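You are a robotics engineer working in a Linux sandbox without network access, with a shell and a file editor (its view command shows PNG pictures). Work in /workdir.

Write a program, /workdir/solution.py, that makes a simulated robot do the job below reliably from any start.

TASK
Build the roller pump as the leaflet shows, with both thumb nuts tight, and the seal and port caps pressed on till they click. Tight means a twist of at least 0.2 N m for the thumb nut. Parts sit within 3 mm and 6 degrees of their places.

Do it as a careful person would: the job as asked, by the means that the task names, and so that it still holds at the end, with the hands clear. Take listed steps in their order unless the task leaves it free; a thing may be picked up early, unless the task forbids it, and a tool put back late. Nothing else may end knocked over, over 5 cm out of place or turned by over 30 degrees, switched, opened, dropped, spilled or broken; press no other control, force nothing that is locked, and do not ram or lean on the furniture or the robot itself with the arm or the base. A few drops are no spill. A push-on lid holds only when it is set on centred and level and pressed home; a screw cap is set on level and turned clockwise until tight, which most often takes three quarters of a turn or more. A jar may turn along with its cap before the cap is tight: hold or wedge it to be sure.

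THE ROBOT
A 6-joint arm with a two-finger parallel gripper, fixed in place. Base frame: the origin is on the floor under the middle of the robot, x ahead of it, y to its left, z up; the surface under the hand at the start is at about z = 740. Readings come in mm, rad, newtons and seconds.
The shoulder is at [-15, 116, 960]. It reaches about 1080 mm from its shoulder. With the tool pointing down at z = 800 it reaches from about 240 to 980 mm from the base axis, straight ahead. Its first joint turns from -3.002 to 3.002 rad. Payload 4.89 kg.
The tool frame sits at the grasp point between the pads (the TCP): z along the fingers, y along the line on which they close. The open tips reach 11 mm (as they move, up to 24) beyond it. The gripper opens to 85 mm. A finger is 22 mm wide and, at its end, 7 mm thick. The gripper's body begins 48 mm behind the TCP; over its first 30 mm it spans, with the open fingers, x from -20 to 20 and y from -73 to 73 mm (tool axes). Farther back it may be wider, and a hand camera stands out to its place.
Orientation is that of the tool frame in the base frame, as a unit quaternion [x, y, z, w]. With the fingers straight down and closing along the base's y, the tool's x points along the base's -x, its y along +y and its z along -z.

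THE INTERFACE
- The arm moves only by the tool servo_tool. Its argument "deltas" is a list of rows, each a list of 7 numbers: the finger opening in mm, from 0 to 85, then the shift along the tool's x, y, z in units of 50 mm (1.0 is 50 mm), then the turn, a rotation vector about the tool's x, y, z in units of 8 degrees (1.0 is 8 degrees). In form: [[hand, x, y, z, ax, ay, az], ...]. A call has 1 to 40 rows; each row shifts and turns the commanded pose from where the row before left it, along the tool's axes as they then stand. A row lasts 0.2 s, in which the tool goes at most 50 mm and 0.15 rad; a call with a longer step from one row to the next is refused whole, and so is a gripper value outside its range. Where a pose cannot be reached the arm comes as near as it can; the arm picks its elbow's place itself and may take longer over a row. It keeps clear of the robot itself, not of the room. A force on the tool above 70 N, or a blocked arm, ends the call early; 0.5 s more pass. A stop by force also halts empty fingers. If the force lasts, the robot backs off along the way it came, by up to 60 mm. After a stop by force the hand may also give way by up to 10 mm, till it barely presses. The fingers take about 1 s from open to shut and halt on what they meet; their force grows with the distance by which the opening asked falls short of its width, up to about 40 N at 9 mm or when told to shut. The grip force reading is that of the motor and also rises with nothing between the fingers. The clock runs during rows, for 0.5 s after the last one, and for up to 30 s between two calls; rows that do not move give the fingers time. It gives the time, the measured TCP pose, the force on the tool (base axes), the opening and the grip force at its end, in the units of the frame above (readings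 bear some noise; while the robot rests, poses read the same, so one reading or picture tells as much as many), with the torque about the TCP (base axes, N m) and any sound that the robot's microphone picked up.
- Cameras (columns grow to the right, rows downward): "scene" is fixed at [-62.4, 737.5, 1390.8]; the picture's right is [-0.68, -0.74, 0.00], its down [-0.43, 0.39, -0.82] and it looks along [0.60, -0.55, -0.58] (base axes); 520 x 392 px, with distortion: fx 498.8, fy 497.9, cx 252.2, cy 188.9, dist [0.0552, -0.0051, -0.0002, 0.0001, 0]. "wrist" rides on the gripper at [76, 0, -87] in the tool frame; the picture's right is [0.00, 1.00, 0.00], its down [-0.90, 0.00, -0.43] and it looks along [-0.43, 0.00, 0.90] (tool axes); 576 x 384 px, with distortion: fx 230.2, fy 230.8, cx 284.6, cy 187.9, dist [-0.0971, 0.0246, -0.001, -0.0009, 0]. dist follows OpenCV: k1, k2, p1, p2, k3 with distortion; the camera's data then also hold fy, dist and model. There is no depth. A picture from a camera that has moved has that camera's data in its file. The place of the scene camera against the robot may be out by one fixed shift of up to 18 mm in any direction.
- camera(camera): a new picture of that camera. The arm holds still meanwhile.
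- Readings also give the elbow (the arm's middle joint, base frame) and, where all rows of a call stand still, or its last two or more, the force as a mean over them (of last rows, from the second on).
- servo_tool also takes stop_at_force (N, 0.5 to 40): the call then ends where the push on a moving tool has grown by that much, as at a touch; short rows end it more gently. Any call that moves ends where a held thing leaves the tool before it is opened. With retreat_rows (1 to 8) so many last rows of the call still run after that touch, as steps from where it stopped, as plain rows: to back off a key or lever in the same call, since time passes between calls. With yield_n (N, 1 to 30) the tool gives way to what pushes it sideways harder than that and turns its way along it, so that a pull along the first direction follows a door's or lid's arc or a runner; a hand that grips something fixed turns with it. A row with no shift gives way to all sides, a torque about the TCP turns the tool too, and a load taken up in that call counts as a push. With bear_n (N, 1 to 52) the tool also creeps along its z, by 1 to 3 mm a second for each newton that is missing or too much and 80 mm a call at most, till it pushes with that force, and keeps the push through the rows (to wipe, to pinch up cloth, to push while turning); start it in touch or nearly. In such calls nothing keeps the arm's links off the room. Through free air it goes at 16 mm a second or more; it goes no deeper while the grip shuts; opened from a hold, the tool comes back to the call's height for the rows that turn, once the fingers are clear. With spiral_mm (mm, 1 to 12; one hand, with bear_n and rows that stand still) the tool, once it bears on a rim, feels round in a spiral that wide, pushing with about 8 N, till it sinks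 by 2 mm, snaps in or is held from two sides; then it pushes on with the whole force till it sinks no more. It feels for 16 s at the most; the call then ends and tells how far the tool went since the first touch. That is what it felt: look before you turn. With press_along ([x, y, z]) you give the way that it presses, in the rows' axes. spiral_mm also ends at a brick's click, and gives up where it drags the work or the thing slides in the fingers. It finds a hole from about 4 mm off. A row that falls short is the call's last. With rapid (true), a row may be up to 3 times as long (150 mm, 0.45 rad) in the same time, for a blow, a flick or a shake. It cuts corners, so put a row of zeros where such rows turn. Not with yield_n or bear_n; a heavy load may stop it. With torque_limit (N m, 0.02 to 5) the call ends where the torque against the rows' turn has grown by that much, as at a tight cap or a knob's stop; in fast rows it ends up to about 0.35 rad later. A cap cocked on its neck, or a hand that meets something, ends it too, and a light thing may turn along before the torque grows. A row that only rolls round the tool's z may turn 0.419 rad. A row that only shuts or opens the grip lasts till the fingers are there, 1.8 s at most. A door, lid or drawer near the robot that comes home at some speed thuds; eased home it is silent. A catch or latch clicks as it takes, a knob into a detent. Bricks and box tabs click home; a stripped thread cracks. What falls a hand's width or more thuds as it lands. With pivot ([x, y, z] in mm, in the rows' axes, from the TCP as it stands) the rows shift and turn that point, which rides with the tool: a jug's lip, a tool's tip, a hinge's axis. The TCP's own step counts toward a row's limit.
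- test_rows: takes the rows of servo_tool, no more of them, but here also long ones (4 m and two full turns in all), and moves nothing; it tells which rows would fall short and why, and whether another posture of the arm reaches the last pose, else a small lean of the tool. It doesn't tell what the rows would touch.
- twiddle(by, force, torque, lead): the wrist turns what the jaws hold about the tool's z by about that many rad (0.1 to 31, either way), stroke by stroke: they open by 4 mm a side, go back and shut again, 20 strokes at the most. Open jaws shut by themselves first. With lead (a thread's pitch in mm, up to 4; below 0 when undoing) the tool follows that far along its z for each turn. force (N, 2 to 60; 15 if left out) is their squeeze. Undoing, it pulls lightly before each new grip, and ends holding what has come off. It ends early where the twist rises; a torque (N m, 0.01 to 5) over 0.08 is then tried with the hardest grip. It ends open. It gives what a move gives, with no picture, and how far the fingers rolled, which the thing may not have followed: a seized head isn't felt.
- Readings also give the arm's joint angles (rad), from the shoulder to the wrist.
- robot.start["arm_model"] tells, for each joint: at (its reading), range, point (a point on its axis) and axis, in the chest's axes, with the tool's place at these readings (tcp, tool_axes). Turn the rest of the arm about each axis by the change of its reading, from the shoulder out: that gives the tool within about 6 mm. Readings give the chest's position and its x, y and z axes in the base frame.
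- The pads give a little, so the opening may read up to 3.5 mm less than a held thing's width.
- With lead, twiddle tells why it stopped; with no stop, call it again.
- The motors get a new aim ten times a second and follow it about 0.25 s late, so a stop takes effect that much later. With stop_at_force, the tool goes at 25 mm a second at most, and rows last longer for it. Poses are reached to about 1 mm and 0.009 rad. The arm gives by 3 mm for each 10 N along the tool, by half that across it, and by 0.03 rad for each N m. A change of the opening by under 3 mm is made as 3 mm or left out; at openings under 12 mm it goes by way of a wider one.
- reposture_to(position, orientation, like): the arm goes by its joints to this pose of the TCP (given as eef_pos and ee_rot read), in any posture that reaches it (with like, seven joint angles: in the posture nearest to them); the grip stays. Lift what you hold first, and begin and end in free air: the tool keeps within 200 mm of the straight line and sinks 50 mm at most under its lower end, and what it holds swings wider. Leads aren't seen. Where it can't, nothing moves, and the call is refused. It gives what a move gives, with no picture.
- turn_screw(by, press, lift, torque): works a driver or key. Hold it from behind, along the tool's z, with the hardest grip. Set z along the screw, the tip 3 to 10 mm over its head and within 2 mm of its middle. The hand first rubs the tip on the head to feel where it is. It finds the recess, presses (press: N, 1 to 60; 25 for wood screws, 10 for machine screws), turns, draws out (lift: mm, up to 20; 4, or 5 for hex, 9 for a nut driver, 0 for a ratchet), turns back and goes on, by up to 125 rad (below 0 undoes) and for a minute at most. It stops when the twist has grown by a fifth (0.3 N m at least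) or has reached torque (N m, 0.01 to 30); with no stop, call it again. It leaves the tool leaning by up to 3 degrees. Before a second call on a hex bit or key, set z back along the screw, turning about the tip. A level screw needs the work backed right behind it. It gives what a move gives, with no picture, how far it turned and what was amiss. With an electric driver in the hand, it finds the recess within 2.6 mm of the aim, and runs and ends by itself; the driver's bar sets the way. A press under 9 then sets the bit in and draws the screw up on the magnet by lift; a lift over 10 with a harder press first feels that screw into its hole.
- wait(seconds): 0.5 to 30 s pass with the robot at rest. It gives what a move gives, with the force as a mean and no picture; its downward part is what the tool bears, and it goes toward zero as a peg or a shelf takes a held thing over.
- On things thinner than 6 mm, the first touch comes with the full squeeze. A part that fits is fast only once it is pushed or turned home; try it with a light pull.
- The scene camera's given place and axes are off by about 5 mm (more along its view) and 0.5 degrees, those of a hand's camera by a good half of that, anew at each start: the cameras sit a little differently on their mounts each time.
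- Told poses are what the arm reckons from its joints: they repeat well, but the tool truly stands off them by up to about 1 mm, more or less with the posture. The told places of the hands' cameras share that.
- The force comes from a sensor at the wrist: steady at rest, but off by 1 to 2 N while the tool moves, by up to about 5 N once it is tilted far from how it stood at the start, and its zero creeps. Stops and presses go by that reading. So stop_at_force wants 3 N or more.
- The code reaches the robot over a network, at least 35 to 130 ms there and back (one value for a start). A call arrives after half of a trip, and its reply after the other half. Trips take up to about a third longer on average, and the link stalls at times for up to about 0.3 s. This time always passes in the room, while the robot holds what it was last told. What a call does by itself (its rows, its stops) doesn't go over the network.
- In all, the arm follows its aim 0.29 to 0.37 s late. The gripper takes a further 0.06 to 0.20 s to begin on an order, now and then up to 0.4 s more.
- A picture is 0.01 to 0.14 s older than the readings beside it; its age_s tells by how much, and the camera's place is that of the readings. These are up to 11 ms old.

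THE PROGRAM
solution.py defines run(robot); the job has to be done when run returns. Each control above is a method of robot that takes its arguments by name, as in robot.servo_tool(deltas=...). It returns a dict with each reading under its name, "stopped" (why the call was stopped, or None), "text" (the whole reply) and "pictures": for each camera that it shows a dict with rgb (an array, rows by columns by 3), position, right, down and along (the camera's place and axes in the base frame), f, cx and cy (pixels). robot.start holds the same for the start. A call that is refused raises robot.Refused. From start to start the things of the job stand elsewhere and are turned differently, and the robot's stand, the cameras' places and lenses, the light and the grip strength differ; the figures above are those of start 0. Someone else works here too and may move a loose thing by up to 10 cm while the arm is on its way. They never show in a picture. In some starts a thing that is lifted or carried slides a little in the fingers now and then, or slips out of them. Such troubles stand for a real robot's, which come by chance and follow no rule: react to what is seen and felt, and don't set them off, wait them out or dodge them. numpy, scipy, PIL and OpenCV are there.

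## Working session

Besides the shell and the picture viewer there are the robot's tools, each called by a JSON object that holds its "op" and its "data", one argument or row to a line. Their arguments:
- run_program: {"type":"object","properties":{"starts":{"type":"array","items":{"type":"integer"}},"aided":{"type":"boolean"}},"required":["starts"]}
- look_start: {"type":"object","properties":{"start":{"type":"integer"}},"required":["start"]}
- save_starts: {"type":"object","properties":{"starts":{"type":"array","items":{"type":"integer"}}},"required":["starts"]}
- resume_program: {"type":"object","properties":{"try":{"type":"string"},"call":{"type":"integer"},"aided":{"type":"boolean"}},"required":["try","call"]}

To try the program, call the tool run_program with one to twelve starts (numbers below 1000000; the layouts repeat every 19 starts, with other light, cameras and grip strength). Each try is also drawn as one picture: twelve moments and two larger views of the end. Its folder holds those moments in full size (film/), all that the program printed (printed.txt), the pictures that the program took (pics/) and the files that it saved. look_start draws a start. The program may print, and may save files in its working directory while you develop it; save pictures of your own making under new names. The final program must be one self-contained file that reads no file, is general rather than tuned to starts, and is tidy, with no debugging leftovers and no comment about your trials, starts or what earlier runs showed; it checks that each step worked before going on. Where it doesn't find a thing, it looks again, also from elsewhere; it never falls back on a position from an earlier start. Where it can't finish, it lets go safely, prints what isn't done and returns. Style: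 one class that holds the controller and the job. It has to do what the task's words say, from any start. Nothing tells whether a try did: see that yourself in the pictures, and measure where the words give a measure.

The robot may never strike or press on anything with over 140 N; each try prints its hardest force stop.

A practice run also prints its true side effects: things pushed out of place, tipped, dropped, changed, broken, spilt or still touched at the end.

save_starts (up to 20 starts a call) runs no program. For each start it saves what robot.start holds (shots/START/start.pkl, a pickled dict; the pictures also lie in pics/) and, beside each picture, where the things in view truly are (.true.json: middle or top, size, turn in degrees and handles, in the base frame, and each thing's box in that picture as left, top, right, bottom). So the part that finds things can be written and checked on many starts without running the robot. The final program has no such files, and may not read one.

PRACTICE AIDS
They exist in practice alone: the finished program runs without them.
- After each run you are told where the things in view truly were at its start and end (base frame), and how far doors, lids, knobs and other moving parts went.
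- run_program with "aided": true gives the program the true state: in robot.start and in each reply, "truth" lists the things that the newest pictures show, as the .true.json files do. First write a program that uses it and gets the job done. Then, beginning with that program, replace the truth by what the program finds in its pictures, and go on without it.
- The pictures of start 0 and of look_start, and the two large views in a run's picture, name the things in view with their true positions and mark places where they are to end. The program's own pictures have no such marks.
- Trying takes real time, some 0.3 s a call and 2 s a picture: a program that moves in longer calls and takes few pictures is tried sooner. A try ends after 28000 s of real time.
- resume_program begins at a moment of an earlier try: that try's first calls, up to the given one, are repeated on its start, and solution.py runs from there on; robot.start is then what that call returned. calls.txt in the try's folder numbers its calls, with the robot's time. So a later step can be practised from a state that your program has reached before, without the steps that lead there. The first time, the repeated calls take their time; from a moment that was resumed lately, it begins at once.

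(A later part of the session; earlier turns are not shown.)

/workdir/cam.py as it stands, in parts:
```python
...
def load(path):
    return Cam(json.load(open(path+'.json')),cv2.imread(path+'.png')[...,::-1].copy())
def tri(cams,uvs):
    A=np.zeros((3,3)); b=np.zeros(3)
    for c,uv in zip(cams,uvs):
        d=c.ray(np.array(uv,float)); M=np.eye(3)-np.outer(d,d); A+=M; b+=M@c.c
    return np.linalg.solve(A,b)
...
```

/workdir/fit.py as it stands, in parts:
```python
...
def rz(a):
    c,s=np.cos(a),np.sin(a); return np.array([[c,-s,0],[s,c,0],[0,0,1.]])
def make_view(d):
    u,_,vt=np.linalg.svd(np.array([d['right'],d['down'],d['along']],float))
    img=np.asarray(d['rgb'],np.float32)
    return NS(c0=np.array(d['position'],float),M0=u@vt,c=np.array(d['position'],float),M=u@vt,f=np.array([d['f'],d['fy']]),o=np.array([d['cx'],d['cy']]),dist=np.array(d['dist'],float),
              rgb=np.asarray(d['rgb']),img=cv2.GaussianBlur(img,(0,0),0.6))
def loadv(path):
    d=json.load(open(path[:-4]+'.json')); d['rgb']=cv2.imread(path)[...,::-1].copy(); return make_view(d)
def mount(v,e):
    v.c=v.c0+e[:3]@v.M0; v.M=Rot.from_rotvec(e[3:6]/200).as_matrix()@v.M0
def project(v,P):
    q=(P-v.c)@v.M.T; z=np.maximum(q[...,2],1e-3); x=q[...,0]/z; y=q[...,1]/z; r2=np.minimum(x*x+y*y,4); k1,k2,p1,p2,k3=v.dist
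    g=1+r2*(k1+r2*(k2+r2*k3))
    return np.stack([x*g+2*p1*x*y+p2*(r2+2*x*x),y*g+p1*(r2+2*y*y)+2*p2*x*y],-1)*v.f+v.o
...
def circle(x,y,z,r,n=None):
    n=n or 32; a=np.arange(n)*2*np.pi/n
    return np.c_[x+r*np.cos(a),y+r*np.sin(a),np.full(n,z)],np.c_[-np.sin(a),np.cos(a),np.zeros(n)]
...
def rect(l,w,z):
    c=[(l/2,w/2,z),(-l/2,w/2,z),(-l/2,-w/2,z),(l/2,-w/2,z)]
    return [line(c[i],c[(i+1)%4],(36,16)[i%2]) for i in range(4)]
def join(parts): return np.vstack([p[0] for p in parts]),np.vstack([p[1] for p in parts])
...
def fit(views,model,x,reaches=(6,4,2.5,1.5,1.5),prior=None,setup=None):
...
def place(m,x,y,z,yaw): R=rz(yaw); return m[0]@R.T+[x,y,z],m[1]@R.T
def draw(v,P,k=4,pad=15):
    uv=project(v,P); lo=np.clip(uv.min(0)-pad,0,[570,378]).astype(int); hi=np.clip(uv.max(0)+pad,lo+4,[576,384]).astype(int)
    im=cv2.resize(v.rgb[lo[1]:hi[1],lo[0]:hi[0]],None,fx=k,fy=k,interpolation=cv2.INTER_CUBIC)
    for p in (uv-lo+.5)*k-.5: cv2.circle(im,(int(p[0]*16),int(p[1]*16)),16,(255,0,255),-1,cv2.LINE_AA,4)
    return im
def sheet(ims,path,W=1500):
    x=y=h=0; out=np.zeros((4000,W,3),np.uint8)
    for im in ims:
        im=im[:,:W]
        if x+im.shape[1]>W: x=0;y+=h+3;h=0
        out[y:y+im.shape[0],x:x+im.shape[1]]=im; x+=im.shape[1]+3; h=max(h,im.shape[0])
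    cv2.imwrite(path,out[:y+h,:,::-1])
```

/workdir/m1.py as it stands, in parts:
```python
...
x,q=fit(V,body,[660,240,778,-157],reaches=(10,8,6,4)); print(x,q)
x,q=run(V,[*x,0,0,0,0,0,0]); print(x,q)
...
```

View /workdir/v/a.png

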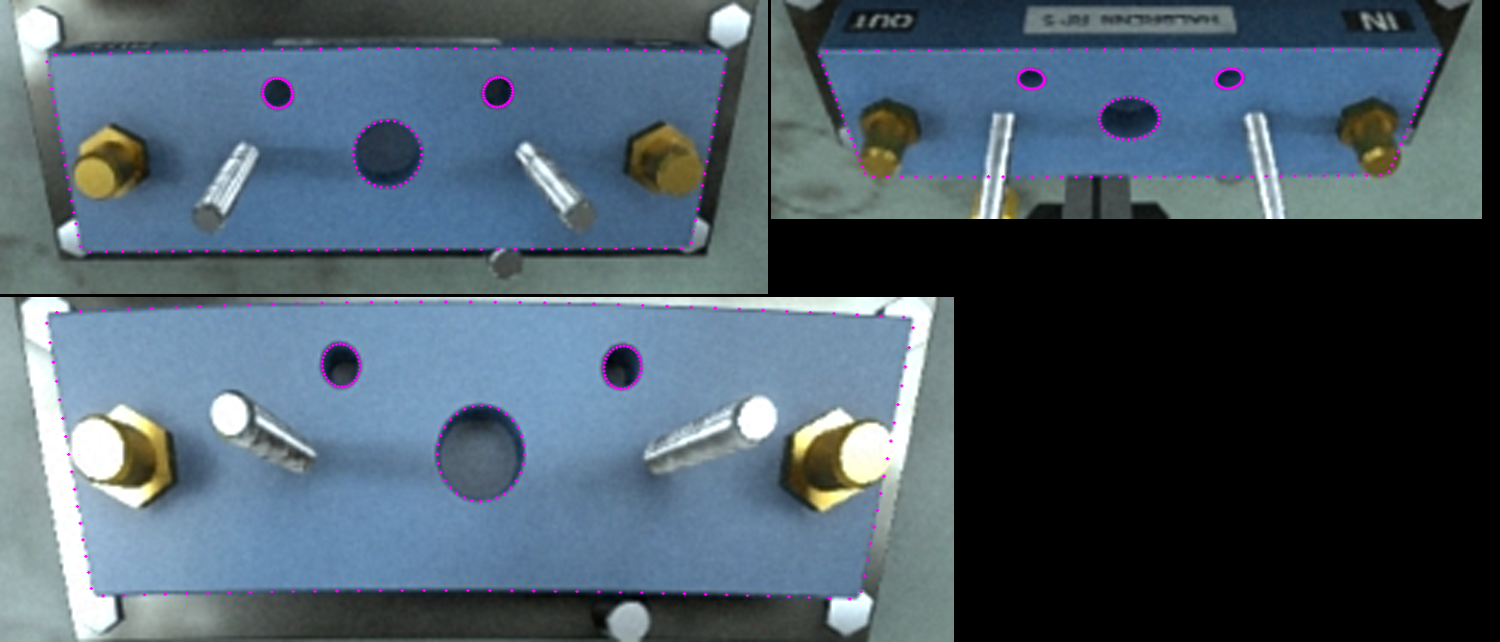

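```bash
cd /workdir
cat > m2.py <<'E'
from fit import *
y=np.load('cal0.npy')
L=pickle.load(open('runs/007_start0/log.pkl','rb'))
V=[make_view(l['cam']) for l in L if l['tag']!='high']+[loadv(f) for f in sorted(glob.glob('runs/004_start0/pics/*wrist.png'))[13:]]+[loadv(f) for f in sorted(glob.glob('runs/005_start0/pics/*wrist.png'))[1:]]
for v in V: mount(v,y[4:10])
def near(p,d=270): return [v for v in V if np.linalg.norm(v.c-p)<d and (lambda uv:20<uv[0]<556 and 20<uv[1]<200)(project(v,np.array(p,float)))]
def go(name,f,x,p,d=270,**k):
    W=near(p,d); x,q=fit(W,f,x,**k); print(name,len(W),x,round(q.rms,2),q.n,q.tot); return x
def plate(x): return place(join(rect(x[4],x[5],0)+[circle(x[6],x[7],0,x[8])]+[circle(s*x[9],0,0,x[10]) for s in (1,-1)]+[circle(s*x[11],x[12],0,x[13]) for s in (1,-1)]),x[0],x[1],x[2],np.radians(x[3]))
R=(4,3,2.5,1.5,1.5,1.5)
go('wear',plate,[507,37,758,-87,110,55,0,0,7,44,4.7,33,-19,4.7],[507,37,758],reaches=R)
go('ring',plate,[617,16,764,-99,110,55,0,0,23,44,4.7,33,-19,4.7],[617,16,758],reaches=R)
c=go('cover',plate,[726,13,752,47,110,55,0,0,7.5,44,4.7,33,-19,4.7],[726,13,758],reaches=R)
for r in (13.5,16.5): go(' boss',lambda x:circle(*x),[c[0],c[1],756,r],[726,13,758],reaches=(2,1.5,1.5))
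def rings(x): return join([circle(x[0],x[1],x[2],r) for r in x[3:]])
go('bush',rings,[574,346,754,10,6.5],[574,346,754],reaches=R)
go('nut',rings,[612,-103,755,13.3,4.5],[612,-103,755],reaches=R)
go('washer',rings,[512,-55,758,11,4.5],[512,-55,758],reaches=R)
go('cap',rings,[752,188,758,10],[752,188,758],reaches=R)
go('roller',rings,[537,249,764,5.5],[537,249,764],reaches=R)
go('dowel',rings,[538,442,798,3.5],[538,442,798],reaches=R)
go('shaft',rings,[494,323,824,5.5],[494,323,824],reaches=R)
from cam import load,tri
f=lambda x,y:[575-(180+x/3.2),383-(120+y/3.2)]
s=tri([load('runs/004_start0/pics/050_wrist'),load('runs/004_start0/pics/077_wrist')],[f(510,1272-1024),f(1204-704,1409-1024)]); print(s)
go('seal',rings,[s[0],s[1]+2,752,13,7],s,reaches=(6,4,3,2.5,1.5,1.5))
def star(x):
    out=[]
    for k in range(5):
        a=np.radians(x[3]+72*k); P,T=circle(x[4],0,0,x[5],48); m=slice(15,34); out.append((P[m]@rz(a).T,T[m]@rz(a).T))
        P,T=circle(0,0,0,x[6],144); m=slice(10,20); out.append((P[m]@rz(a).T,T[m]@rz(a).T))
    return place(join(out),x[0],x[1],x[2],0)
x=go('rotor',star,[494,323,779,94,14.5,6.5,20.3],[494,323,779],reaches=(3,2.5,1.5,1.5))
sheet([draw(v,star(x)[0],7,8) for v in near([494,323,779],220)],'v/a.png')
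go('tray',lambda x:place(join(rect(x[4],x[5],0)),x[0],x[1],x[2],np.radians(x[3])),[543.5,530,762,-93.6,215,145],[543,530,762],330,reaches=(12,10,8,6,4,2,1.5))
go('stand',lambda x:place(join(rect(x[4],x[5],0)),x[0],x[1],x[2],np.radians(x[3])),[510,-12,744,-87,235,72],[510,-12,744],330,reaches=(10,8,6,4,2,1.5))
E
python3 m2.py
```

```text
wear 8 [506.73  36.72 757.87 -86.81 109.45  53.66   0.05   0.12   6.93  44.02   4.92  33.06 -19.05   4.7 ] 0.47 1677 1852
ring 9 [617.22  16.05 763.68 -99.14 109.56  54.05   1.98  -0.15  22.67  44.     4.6   33.   -19.05   4.44] 0.42 2067 2141
cover 5 [726.85  13.06 751.77  46.72 109.53  54.36   0.01   0.     7.56  44.     4.29  32.94 -18.98   4.85] 0.34 1160 1172
 boss 5 [726.95  13.07 755.06  14.06] 0.29 128 149
 boss 5 [726.87  13.08 754.85  16.13] 0.3 121 147
bush 12 [574.26 346.32 753.57   9.57   6.29] 0.38 753 761
nut 9 [ 611.76 -102.9   754.6    13.3     4.26] 0.43 551 576
washer 9 [512.13 -55.26 756.22  11.35   3.66] 0.47 511 560
cap 10 [752.64 188.36 757.64   9.89] 0.23 320 320
roller 18 [537.39 248.87 762.71   5.42] 0.45 522 569
dowel 7 [538.27 442.64 798.35   3.05] 0.38 201 217
shaft 8 [494.93 323.22 824.51   4.83] 0.43 217 253
[ 695.86 -191.67  751.02]
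seal 4 [ 697.75 -189.68  752.04   12.65    5.8 ] 0.39 220 235
rotor 7 [494.73 323.28 779.66  93.96  13.96   6.11  19.88] 0.4 781 961
tray 9 [545.98 530.5  759.9  -93.71 220.   147.79] 0.36 587 592
stand 11 [509.75 -13.17 745.98 -86.73 229.99  71.62] 0.38 823 930
```

View /workdir/v/a.png

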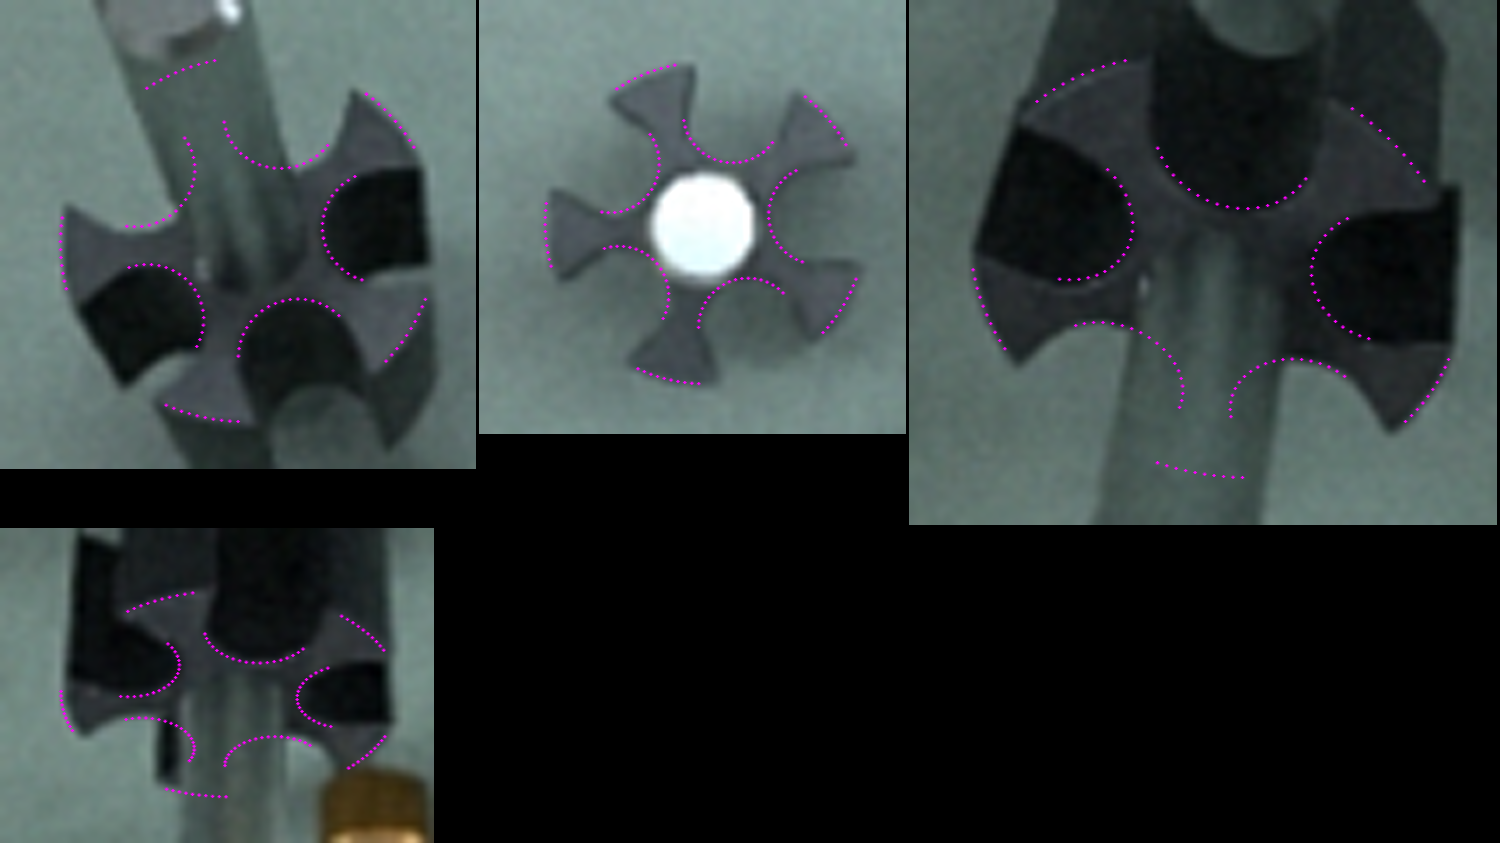

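{"op": "run_program", "data": {
  "starts": [1,2,3,4,5,6,7,8,9],
  "aided": true
}}

```text
start 1: the program ran to its end; ended at 74 s after 69 calls; force stops 0; side effects: none; picture: runs/008_start1/film.png
truly, at the start (base frame, mm): bronze bushing middle [596.0, 280.0, 747.0], turned 131.0 degrees; pump dowel middle [691.0, 515.0, 773.0], turned -94.0 degrees; pump dowel middle [678.0, 339.0, 773.0], turned -94.0 degrees; pump rotor middle [728.0, 219.0, 759.0], turned 78.0 degrees; pump roller middle [496.0, 478.0, 752.0], turned -127.0 degrees; pump roller middle [475.0, 180.0, 752.0], turned -62.0 degrees; pump roller middle [437.0, 262.0, 752.0], turned 115.0 degrees; pump roller middle [603.0, 605.0, 752.0], turned 66.0 degrees; pump roller middle [747.0, 173.0, 752.0], turned -111.0 degrees; brass wear plate middle [490.0, -96.0, 756.0], turned -99.0 degrees; cam ring middle [477.0, 59.0, 752.0], turned -147.0 degrees; pump cover middle [736.0, -167.0, 748.0], turned 72.0 degrees; thick washer middle [475.0, -187.0, 756.0], turned -99.0 degrees; thick washer middle [467.0, -236.0, 756.0], turned -99.0 degrees; thumb nut middle [513.0, -370.0, 747.0], turned 176.0 degrees; port cap middle [524.0, 167.0, 749.0], turned -85.0 degrees
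truly, at the end (base frame, mm): bronze bushing middle [596.0, 280.0, 747.0], turned 131.0 degrees; pump dowel middle [691.0, 515.0, 773.0], turned -94.0 degrees; pump dowel middle [678.0, 339.0, 773.0], turned -94.0 degrees; pump rotor middle [728.0, 219.0, 759.0], turned 78.0 degrees; pump roller middle [496.0, 478.0, 752.0], turned -127.0 degrees; pump roller middle [475.0, 180.0, 752.0], turned -62.0 degrees; pump roller middle [437.0, 262.0, 752.0], turned 115.0 degrees; pump roller middle [603.0, 605.0, 752.0], turned 66.0 degrees; pump roller middle [747.0, 173.0, 752.0], turned -111.0 degrees; brass wear plate middle [490.0, -96.0, 756.0], turned -99.0 degrees; cam ring middle [477.0, 59.0, 752.0], turned -147.0 degrees; pump cover middle [736.0, -167.0, 748.0], turned 72.0 degrees; thick washer middle [475.0, -187.0, 756.0], turned -99.0 degrees; thick washer middle [467.0, -236.0, 756.0], turned -99.0 degrees; thumb nut middle [513.0, -370.0, 747.0], turned 176.0 degrees; port cap middle [524.0, 167.0, 749.0], turned -85.0 degrees
body [662.56 148.47]

start 2: the program ran to its end; ended at 85 s after 69 calls; force stops 0; side effects: none; picture: runs/008_start2/film.png
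truly, at the start (base frame, mm): bronze bushing middle [633.0, 609.0, 747.0], turned 28.0 degrees; pump dowel middle [611.0, 546.0, 773.0], turned -94.0 degrees; pump dowel middle [598.0, 371.0, 773.0], turned -94.0 degrees; pump rotor middle [811.0, 269.0, 782.0], turned 145.0 degrees; pump roller middle [675.0, 622.0, 752.0], turned -91.0 degrees; pump roller middle [777.0, 134.0, 746.0], turned 80.0 degrees; pump roller middle [642.0, 193.0, 752.0], turned -101.0 degrees; pump roller middle [501.0, 151.0, 752.0], turned 57.0 degrees; pump roller middle [571.0, 319.0, 752.0], turned -156.0 degrees; brass wear plate middle [552.0, -10.0, 756.0], turned -93.0 degrees; cam ring middle [691.0, 0.0, 752.0], turned 162.0 degrees; pump cover middle [778.0, -245.0, 748.0], turned -9.0 degrees; thick washer middle [548.0, -102.0, 756.0], turned -93.0 degrees; thick washer middle [545.0, -152.0, 756.0], turned -93.0 degrees; thumb nut middle [642.0, 254.0, 747.0], turned -134.0 degrees; port cap middle [830.0, -58.0, 749.0], turned -27.0 degrees
truly, at the end (base frame, mm): bronze bushing middle [633.0, 609.0, 747.0], turned 28.0 degrees; pump dowel middle [611.0, 546.0, 773.0], turned -94.0 degrees; pump dowel middle [598.0, 371.0, 773.0], turned -94.0 degrees; pump rotor middle [811.0, 269.0, 782.0], turned 145.0 degrees; pump roller middle [675.0, 622.0, 752.0], turned -91.0 degrees; pump roller middle [777.0, 134.0, 746.0], turned 80.0 degrees; pump roller middle [642.0, 193.0, 752.0], turned -101.0 degrees; pump roller middle [501.0, 151.0, 752.0], turned 57.0 degrees; pump roller middle [571.0, 319.0, 752.0], turned -156.0 degrees; brass wear plate middle [552.0, -10.0, 756.0], turned -93.0 degrees; cam ring middle [691.0, 0.0, 752.0], turned 162.0 degrees; pump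 cover middle [778.0, -245.0, 748.0], turned -9.0 degrees; thumb nut middle [642.0, 254.0, 747.0], turned -134.0 degrees; port cap middle [830.0, -58.0, 749.0], turned -27.0 degrees; thumb nut middle [561.0, 175.0, 747.0], turned 166.0 degrees; port cap middle [735.0, -161.0, 749.0], turned -41.0 degrees
body [701.66 215.87]

start 3: the program ran to its end; ended at 79 s after 69 calls; force stops 0; side effects: none; picture: runs/008_start3/film.png
truly, at the start (base frame, mm): bronze bushing middle [817.0, 581.0, 747.0], turned 119.0 degrees; pump dowel middle [691.0, 541.0, 773.0], turned -91.0 degrees; pump dowel middle [688.0, 365.0, 773.0], turned -91.0 degrees; pump rotor middle [557.0, 609.0, 782.0], turned -4.0 degrees; pump roller middle [581.0, 437.0, 752.0], turned -130.0 degrees; pump roller middle [851.0, 441.0, 752.0], turned -46.0 degrees; pump roller middle [544.0, 326.0, 752.0], turned 111.0 degrees; pump roller middle [795.0, 350.0, 746.0], turned 102.0 degrees; brass wear plate middle [623.0, -20.0, 756.0], turned -84.0 degrees; cam ring middle [752.0, -82.0, 752.0], turned 114.0 degrees; pump cover middle [607.0, -291.0, 748.0], turned -130.0 degrees; thick washer middle [633.0, -112.0, 756.0], turned -84.0 degrees; thick washer middle [638.0, -161.0, 756.0], turned -84.0 degrees; thumb nut middle [662.0, 226.0, 747.0], turned -142.0 degrees; port cap middle [882.0, -145.0, 749.0], turned 38.0 degrees; thumb nut middle [602.0, 198.0, 747.0], turned -166.0 degrees
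truly, at the end (base frame, mm): bronze bushing middle [817.0, 581.0, 747.0], turned 119.0 degrees; pump dowel middle [691.0, 541.0, 773.0], turned -91.0 degrees; pump dowel middle [688.0, 365.0, 773.0], turned -91.0 degrees; pump rotor middle [557.0, 609.0, 782.0], turned -4.0 degrees; pump roller middle [581.0, 437.0, 752.0], turned -130.0 degrees; pump roller middle [851.0, 441.0, 752.0], turned -46.0 degrees; pump roller middle [544.0, 326.0, 752.0], turned 111.0 degrees; pump roller middle [795.0, 350.0, 746.0], turned 102.0 degrees; brass wear plate middle [623.0, -20.0, 756.0], turned -84.0 degrees; cam ring middle [752.0, -82.0, 752.0], turned 114.0 degrees; pump cover middle [607.0, -291.0, 748.0], turned -130.0 degrees; thick washer middle [633.0, -112.0, 756.0], turned -84.0 degrees; thick washer middle [638.0, -161.0, 756.0], turned -84.0 degrees; thumb nut middle [662.0, 226.0, 747.0], turned -142.0 degrees; port cap middle [882.0, -145.0, 749.0], turned 38.0 degrees; thumb nut middle [602.0, 198.0, 747.0], turned -166.0 degrees
body [753.99 216.44]

start 4: the program ran to its end; ended at 75 s after 69 calls; force stops 0; side effects: none; picture: runs/008_start4/film.png
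truly, at the start (base frame, mm): bronze bushing middle [487.0, 559.0, 747.0], turned -176.0 degrees; pump dowel middle [629.0, 515.0, 773.0], turned -96.0 degrees; pump dowel middle [610.0, 340.0, 773.0], turned -96.0 degrees; pump rotor middle [779.0, 209.0, 782.0], turned -96.0 degrees; pump roller middle [505.0, 317.0, 752.0], turned -85.0 degrees; pump roller middle [742.0, 370.0, 752.0], turned 123.0 degrees; pump roller middle [615.0, 242.0, 760.0], turned -72.0 degrees; pump roller middle [482.0, 503.0, 752.0], turned 125.0 degrees; pump roller middle [605.0, 166.0, 752.0], turned -109.0 degrees; brass wear plate middle [527.0, -59.0, 756.0], turned -96.0 degrees; cam ring middle [497.0, 225.0, 752.0], turned 25.0 degrees; pump cover middle [506.0, 92.0, 748.0], turned -148.0 degrees; thick washer middle [518.0, -151.0, 756.0], turned -96.0 degrees; thick washer middle [513.0, -201.0, 756.0], turned -96.0 degrees; thumb nut middle [566.0, -278.0, 747.0], turned -178.0 degrees; port cap middle [716.0, -190.0, 749.0], turned -34.0 degrees
truly, at the end (base frame, mm): pump dowel middle [610.0, 340.0, 773.0], turned -96.0 degrees; pump rotor middle [779.0, 209.0, 782.0], turned -96.0 degrees; pump roller middle [505.0, 317.0, 752.0], turned -85.0 degrees; pump roller middle [742.0, 370.0, 752.0], turned 123.0 degrees; pump roller middle [615.0, 242.0, 760.0], turned -72.0 degrees; pump roller middle [605.0, 166.0, 752.0], turned -109.0 degrees; brass wear plate middle [527.0, -59.0, 756.0], turned -96.0 degrees; cam ring middle [497.0, 225.0, 752.0], turned 25.0 degrees; pump cover middle [506.0, 92.0, 748.0], turned -148.0 degrees; thick washer middle [518.0, -151.0, 756.0], turned -96.0 degrees; thick washer middle [513.0, -201.0, 756.0], turned -96.0 degrees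; thumb nut middle [566.0, -278.0, 747.0], turned -178.0 degrees; port cap middle [716.0, -190.0, 749.0], turned -34.0 degrees; thumb nut middle [636.0, -75.0, 747.0], turned 22.0 degrees; port cap middle [796.0, -259.0, 749.0], turned 28.0 degrees; shaft seal middle [785.0, 88.0, 746.0], turned 140.0 degrees
body [652.39 155.76]

start 5: the program ran to its end; ended at 82 s after 69 calls; force stops 0; side effects: none; picture: runs/008_start5/film.png
truly, at the start (base frame, mm): bronze bushing middle [483.0, 423.0, 747.0], turned -139.0 degrees; pump dowel middle [669.0, 582.0, 773.0], turned -95.0 degrees; pump dowel middle [653.0, 407.0, 773.0], turned -95.0 degrees; pump rotor middle [506.0, 496.0, 782.0], turned 83.0 degrees; pump roller middle [652.0, 237.0, 752.0], turned 56.0 degrees; pump roller middle [728.0, 314.0, 760.0], turned 142.0 degrees; pump roller middle [834.0, 276.0, 752.0], turned 154.0 degrees; pump roller middle [625.0, 177.0, 752.0], turned -77.0 degrees; pump roller middle [789.0, 165.0, 752.0], turned 173.0 degrees; brass wear plate middle [531.0, -18.0, 756.0], turned -94.0 degrees; cam ring middle [642.0, 8.0, 752.0], turned 101.0 degrees; pump cover middle [784.0, -92.0, 748.0], turned -49.0 degrees; thick washer middle [525.0, -110.0, 756.0], turned -94.0 degrees; thick washer middle [521.0, -160.0, 756.0], turned -94.0 degrees; thumb nut middle [592.0, 122.0, 747.0], turned -92.0 degrees; port cap middle [577.0, 239.0, 749.0], turned 69.0 degrees
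truly, at the end (base frame, mm): bronze bushing middle [483.0, 423.0, 747.0], turned -139.0 degrees; pump dowel middle [669.0, 582.0, 773.0], turned -95.0 degrees; pump dowel middle [653.0, 407.0, 773.0], turned -95.0 degrees; pump rotor middle [506.0, 496.0, 782.0], turned 83.0 degrees; pump roller middle [652.0, 237.0, 752.0], turned 56.0 degrees; pump roller middle [728.0, 314.0, 760.0], turned 142.0 degrees; pump roller middle [834.0, 276.0, 752.0], turned 154.0 degrees; pump roller middle [625.0, 177.0, 752.0], turned -77.0 degrees; pump roller middle [789.0, 165.0, 752.0], turned 173.0 degrees; brass wear plate middle [531.0, -18.0, 756.0], turned -94.0 degrees; cam ring middle [642.0, 8.0, 752.0], turned 101.0 degrees; pump cover middle [784.0, -92.0, 748.0], turned -49.0 degrees; thick washer middle [525.0, -110.0, 756.0], turned -94.0 degrees; thick washer middle [521.0, -160.0, 756.0], turned -94.0 degrees; thumb nut middle [592.0, 122.0, 747.0], turned -92.0 degrees; port cap middle [577.0, 239.0, 749.0], turned 69.0 degrees
body [706.8  211.41]

start 6: the program ran to its end; ended at 80 s after 69 calls; force stops 0; side effects: none; picture: runs/008_start6/film.png
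truly, at the start (base frame, mm): bronze bushing middle [488.0, 185.0, 759.0], turned -171.0 degrees; pump dowel middle [670.0, 563.0, 773.0], turned -71.0 degrees; pump dowel middle [727.0, 397.0, 773.0], turned -71.0 degrees; pump rotor middle [468.0, 392.0, 782.0], turned -44.0 degrees; pump roller middle [544.0, 300.0, 752.0], turned -92.0 degrees; pump roller middle [669.0, 317.0, 760.0], turned 103.0 degrees; pump roller middle [512.0, 633.0, 752.0], turned 107.0 degrees; pump roller middle [627.0, 647.0, 752.0], turned -76.0 degrees; pump roller middle [493.0, 86.0, 752.0], turned 15.0 degrees; brass wear plate middle [484.0, -39.0, 756.0], turned -88.0 degrees; cam ring middle [622.0, -2.0, 752.0], turned -115.0 degrees; pump cover middle [525.0, 189.0, 748.0], turned 37.0 degrees; thick washer middle [487.0, -131.0, 756.0], turned -88.0 degrees; thick washer middle [489.0, -181.0, 756.0], turned -88.0 degrees; thumb nut middle [429.0, 173.0, 747.0], turned 108.0 degrees; port cap middle [642.0, -164.0, 749.0], turned 33.0 degrees
truly, at the end (base frame, mm): bronze bushing middle [488.0, 185.0, 759.0], turned -171.0 degrees; pump dowel middle [670.0, 563.0, 773.0], turned -71.0 degrees; pump dowel middle [727.0, 397.0, 773.0], turned -71.0 degrees; pump rotor middle [468.0, 392.0, 782.0], turned -44.0 degrees; pump roller middle [544.0, 300.0, 752.0], turned -92.0 degrees; pump roller middle [669.0, 317.0, 760.0], turned 103.0 degrees; pump roller middle [512.0, 633.0, 752.0], turned 107.0 degrees; pump roller middle [627.0, 647.0, 752.0], turned -76.0 degrees; pump roller middle [493.0, 86.0, 752.0], turned 15.0 degrees; brass wear plate middle [484.0, -39.0, 756.0], turned -88.0 degrees; cam ring middle [622.0, -2.0, 752.0], turned -115.0 degrees; pump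 cover middle [525.0, 189.0, 748.0], turned 37.0 degrees; thick washer middle [487.0, -131.0, 756.0], turned -88.0 degrees; thick washer middle [489.0, -181.0, 756.0], turned -88.0 degrees; thumb nut middle [429.0, 173.0, 747.0], turned 108.0 degrees; port cap middle [642.0, -164.0, 749.0], turned 33.0 degrees
body [650.4  192.74]

start 7: the program ran to its end; ended at 74 s after 69 calls; force stops 0; side effects: none; picture: runs/008_start7/film.png
truly, at the start (base frame, mm): bronze bushing middle [779.0, 352.0, 747.0], turned -3.0 degrees; pump dowel middle [554.0, 464.0, 773.0], turned -72.0 degrees; pump dowel middle [609.0, 297.0, 773.0], turned -72.0 degrees; pump rotor middle [867.0, 435.0, 782.0], turned -83.0 degrees; pump roller middle [610.0, 190.0, 752.0], turned -92.0 degrees; pump roller middle [497.0, 227.0, 752.0], turned 49.0 degrees; pump roller middle [803.0, 390.0, 752.0], turned 134.0 degrees; pump roller middle [489.0, 125.0, 752.0], turned -150.0 degrees; pump roller middle [644.0, 136.0, 752.0], turned 52.0 degrees; brass wear plate middle [520.0, -27.0, 756.0], turned -85.0 degrees; cam ring middle [695.0, -117.0, 752.0], turned 114.0 degrees; pump cover middle [569.0, -339.0, 748.0], turned -99.0 degrees; thick washer middle [528.0, -119.0, 756.0], turned -85.0 degrees; thick washer middle [533.0, -169.0, 756.0], turned -85.0 degrees; thumb nut middle [518.0, -228.0, 747.0], turned -174.0 degrees; port cap middle [616.0, 37.0, 749.0], turned 9.0 degrees
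truly, at the end (base frame, mm): bronze bushing middle [779.0, 352.0, 747.0], turned -3.0 degrees; pump dowel middle [554.0, 464.0, 773.0], turned -72.0 degrees; pump dowel middle [609.0, 297.0, 773.0], turned -72.0 degrees; pump rotor middle [867.0, 435.0, 782.0], turned -83.0 degrees; pump roller middle [610.0, 190.0, 752.0], turned -92.0 degrees; pump roller middle [497.0, 227.0, 752.0], turned 49.0 degrees; pump roller middle [803.0, 390.0, 752.0], turned 134.0 degrees; pump roller middle [644.0, 136.0, 752.0], turned 52.0 degrees; brass wear plate middle [520.0, -27.0, 756.0], turned -85.0 degrees; cam ring middle [695.0, -117.0, 752.0], turned 114.0 degrees; pump cover middle [569.0, -339.0, 748.0], turned -99.0 degrees; thick washer middle [528.0, -119.0, 756.0], turned -85.0 degrees; thick washer middle [533.0, -169.0, 756.0], turned -85.0 degrees; thumb nut middle [518.0, -228.0, 747.0], turned -174.0 degrees; port cap middle [616.0, 37.0, 749.0], turned 9.0 degrees; thumb nut middle [815.0, -86.0, 747.0], turned 48.0 degrees
body [702.22 156.29]

start 8: the program ran to its end; ended at 81 s after 69 calls; force stops 0; side effects: none; picture: runs/008_start8/film.png
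truly, at the start (base frame, mm): bronze bushing middle [623.0, 249.0, 747.0], turned 30.0 degrees; pump dowel middle [650.0, 513.0, 773.0], turned -90.0 degrees; pump dowel middle [650.0, 337.0, 773.0], turned -90.0 degrees; pump rotor middle [793.0, 395.0, 782.0], turned 88.0 degrees; pump roller middle [660.0, 292.0, 752.0], turned 100.0 degrees; pump roller middle [638.0, 157.0, 752.0], turned -111.0 degrees; pump roller middle [625.0, 560.0, 752.0], turned -150.0 degrees; pump roller middle [772.0, 250.0, 752.0], turned 15.0 degrees; pump roller middle [561.0, 582.0, 752.0], turned -167.0 degrees; brass wear plate middle [538.0, -100.0, 756.0], turned -97.0 degrees; cam ring middle [641.0, -87.0, 752.0], turned -104.0 degrees; pump cover middle [660.0, -285.0, 748.0], turned 127.0 degrees; thick washer middle [526.0, -191.0, 756.0], turned -97.0 degrees; thick washer middle [520.0, -241.0, 756.0], turned -97.0 degrees; thumb nut middle [567.0, 168.0, 747.0], turned 106.0 degrees; port cap middle [585.0, 120.0, 749.0], turned 17.0 degrees
truly, at the end (base frame, mm): bronze bushing middle [623.0, 249.0, 747.0], turned 30.0 degrees; pump dowel middle [650.0, 513.0, 773.0], turned -90.0 degrees; pump dowel middle [650.0, 337.0, 773.0], turned -90.0 degrees; pump rotor middle [793.0, 395.0, 782.0], turned 88.0 degrees; pump roller middle [660.0, 292.0, 752.0], turned 100.0 degrees; pump roller middle [638.0, 157.0, 752.0], turned -111.0 degrees; pump roller middle [625.0, 560.0, 752.0], turned -150.0 degrees; pump roller middle [772.0, 250.0, 752.0], turned 15.0 degrees; pump roller middle [561.0, 582.0, 752.0], turned -167.0 degrees; brass wear plate middle [538.0, -100.0, 756.0], turned -97.0 degrees; cam ring middle [641.0, -87.0, 752.0], turned -104.0 degrees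; pump cover middle [660.0, -285.0, 748.0], turned 127.0 degrees; thick washer middle [526.0, -191.0, 756.0], turned -97.0 degrees; thick washer middle [520.0, -241.0, 756.0], turned -97.0 degrees; thumb nut middle [567.0, 168.0, 747.0], turned 106.0 degrees; port cap middle [585.0, 120.0, 749.0], turned 17.0 degrees
body [696.03 157.43]

start 9: the program ran to its end; ended at 78 s after 69 calls; force stops 0; side effects: none; picture: runs/008_start9/film.png
truly, at the start (base frame, mm): bronze bushing middle [731.0, 403.0, 747.0], turned -29.0 degrees; pump dowel middle [591.0, 555.0, 773.0], turned -90.0 degrees; pump dowel middle [590.0, 379.0, 773.0], turned -90.0 degrees; pump rotor middle [804.0, 487.0, 782.0], turned -47.0 degrees; pump roller middle [491.0, 342.0, 752.0], turned -65.0 degrees; pump roller middle [555.0, 325.0, 752.0], turned -45.0 degrees; pump roller middle [749.0, 362.0, 752.0], turned 63.0 degrees; pump roller middle [610.0, 350.0, 752.0], turned 8.0 degrees; pump roller middle [480.0, 598.0, 752.0], turned -137.0 degrees; brass wear plate middle [500.0, -25.0, 756.0], turned -90.0 degrees; cam ring middle [555.0, 216.0, 752.0], turned -65.0 degrees; pump cover middle [535.0, -272.0, 748.0], turned -150.0 degrees; thick washer middle [500.0, -117.0, 756.0], turned -90.0 degrees; thick washer middle [500.0, -167.0, 756.0], turned -90.0 degrees; thumb nut middle [741.0, -110.0, 747.0], turned -180.0 degrees; port cap middle [661.0, 33.0, 749.0], turned 44.0 degrees
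truly, at the end (base frame, mm): bronze bushing middle [731.0, 403.0, 747.0], turned -29.0 degrees; pump dowel middle [591.0, 555.0, 773.0], turned -90.0 degrees; pump dowel middle [590.0, 379.0, 773.0], turned -90.0 degrees; pump rotor middle [804.0, 487.0, 782.0], turned -47.0 degrees; pump roller middle [491.0, 342.0, 752.0], turned -65.0 degrees; pump roller middle [555.0, 325.0, 752.0], turned -45.0 degrees; pump roller middle [749.0, 362.0, 752.0], turned 63.0 degrees; pump roller middle [610.0, 350.0, 752.0], turned 8.0 degrees; pump roller middle [480.0, 598.0, 752.0], turned -137.0 degrees; brass wear plate middle [500.0, -25.0, 756.0], turned -90.0 degrees; cam ring middle [555.0, 216.0, 752.0], turned -65.0 degrees; pump cover middle [535.0, -272.0, 748.0], turned -150.0 degrees; thick washer middle [500.0, -117.0, 756.0], turned -90.0 degrees; thick washer middle [500.0, -167.0, 756.0], turned -90.0 degrees; thumb nut middle [741.0, -110.0, 747.0], turned -180.0 degrees; port cap middle [661.0, 33.0, 749.0], turned 44.0 degrees
body [662.69 193.98]
```

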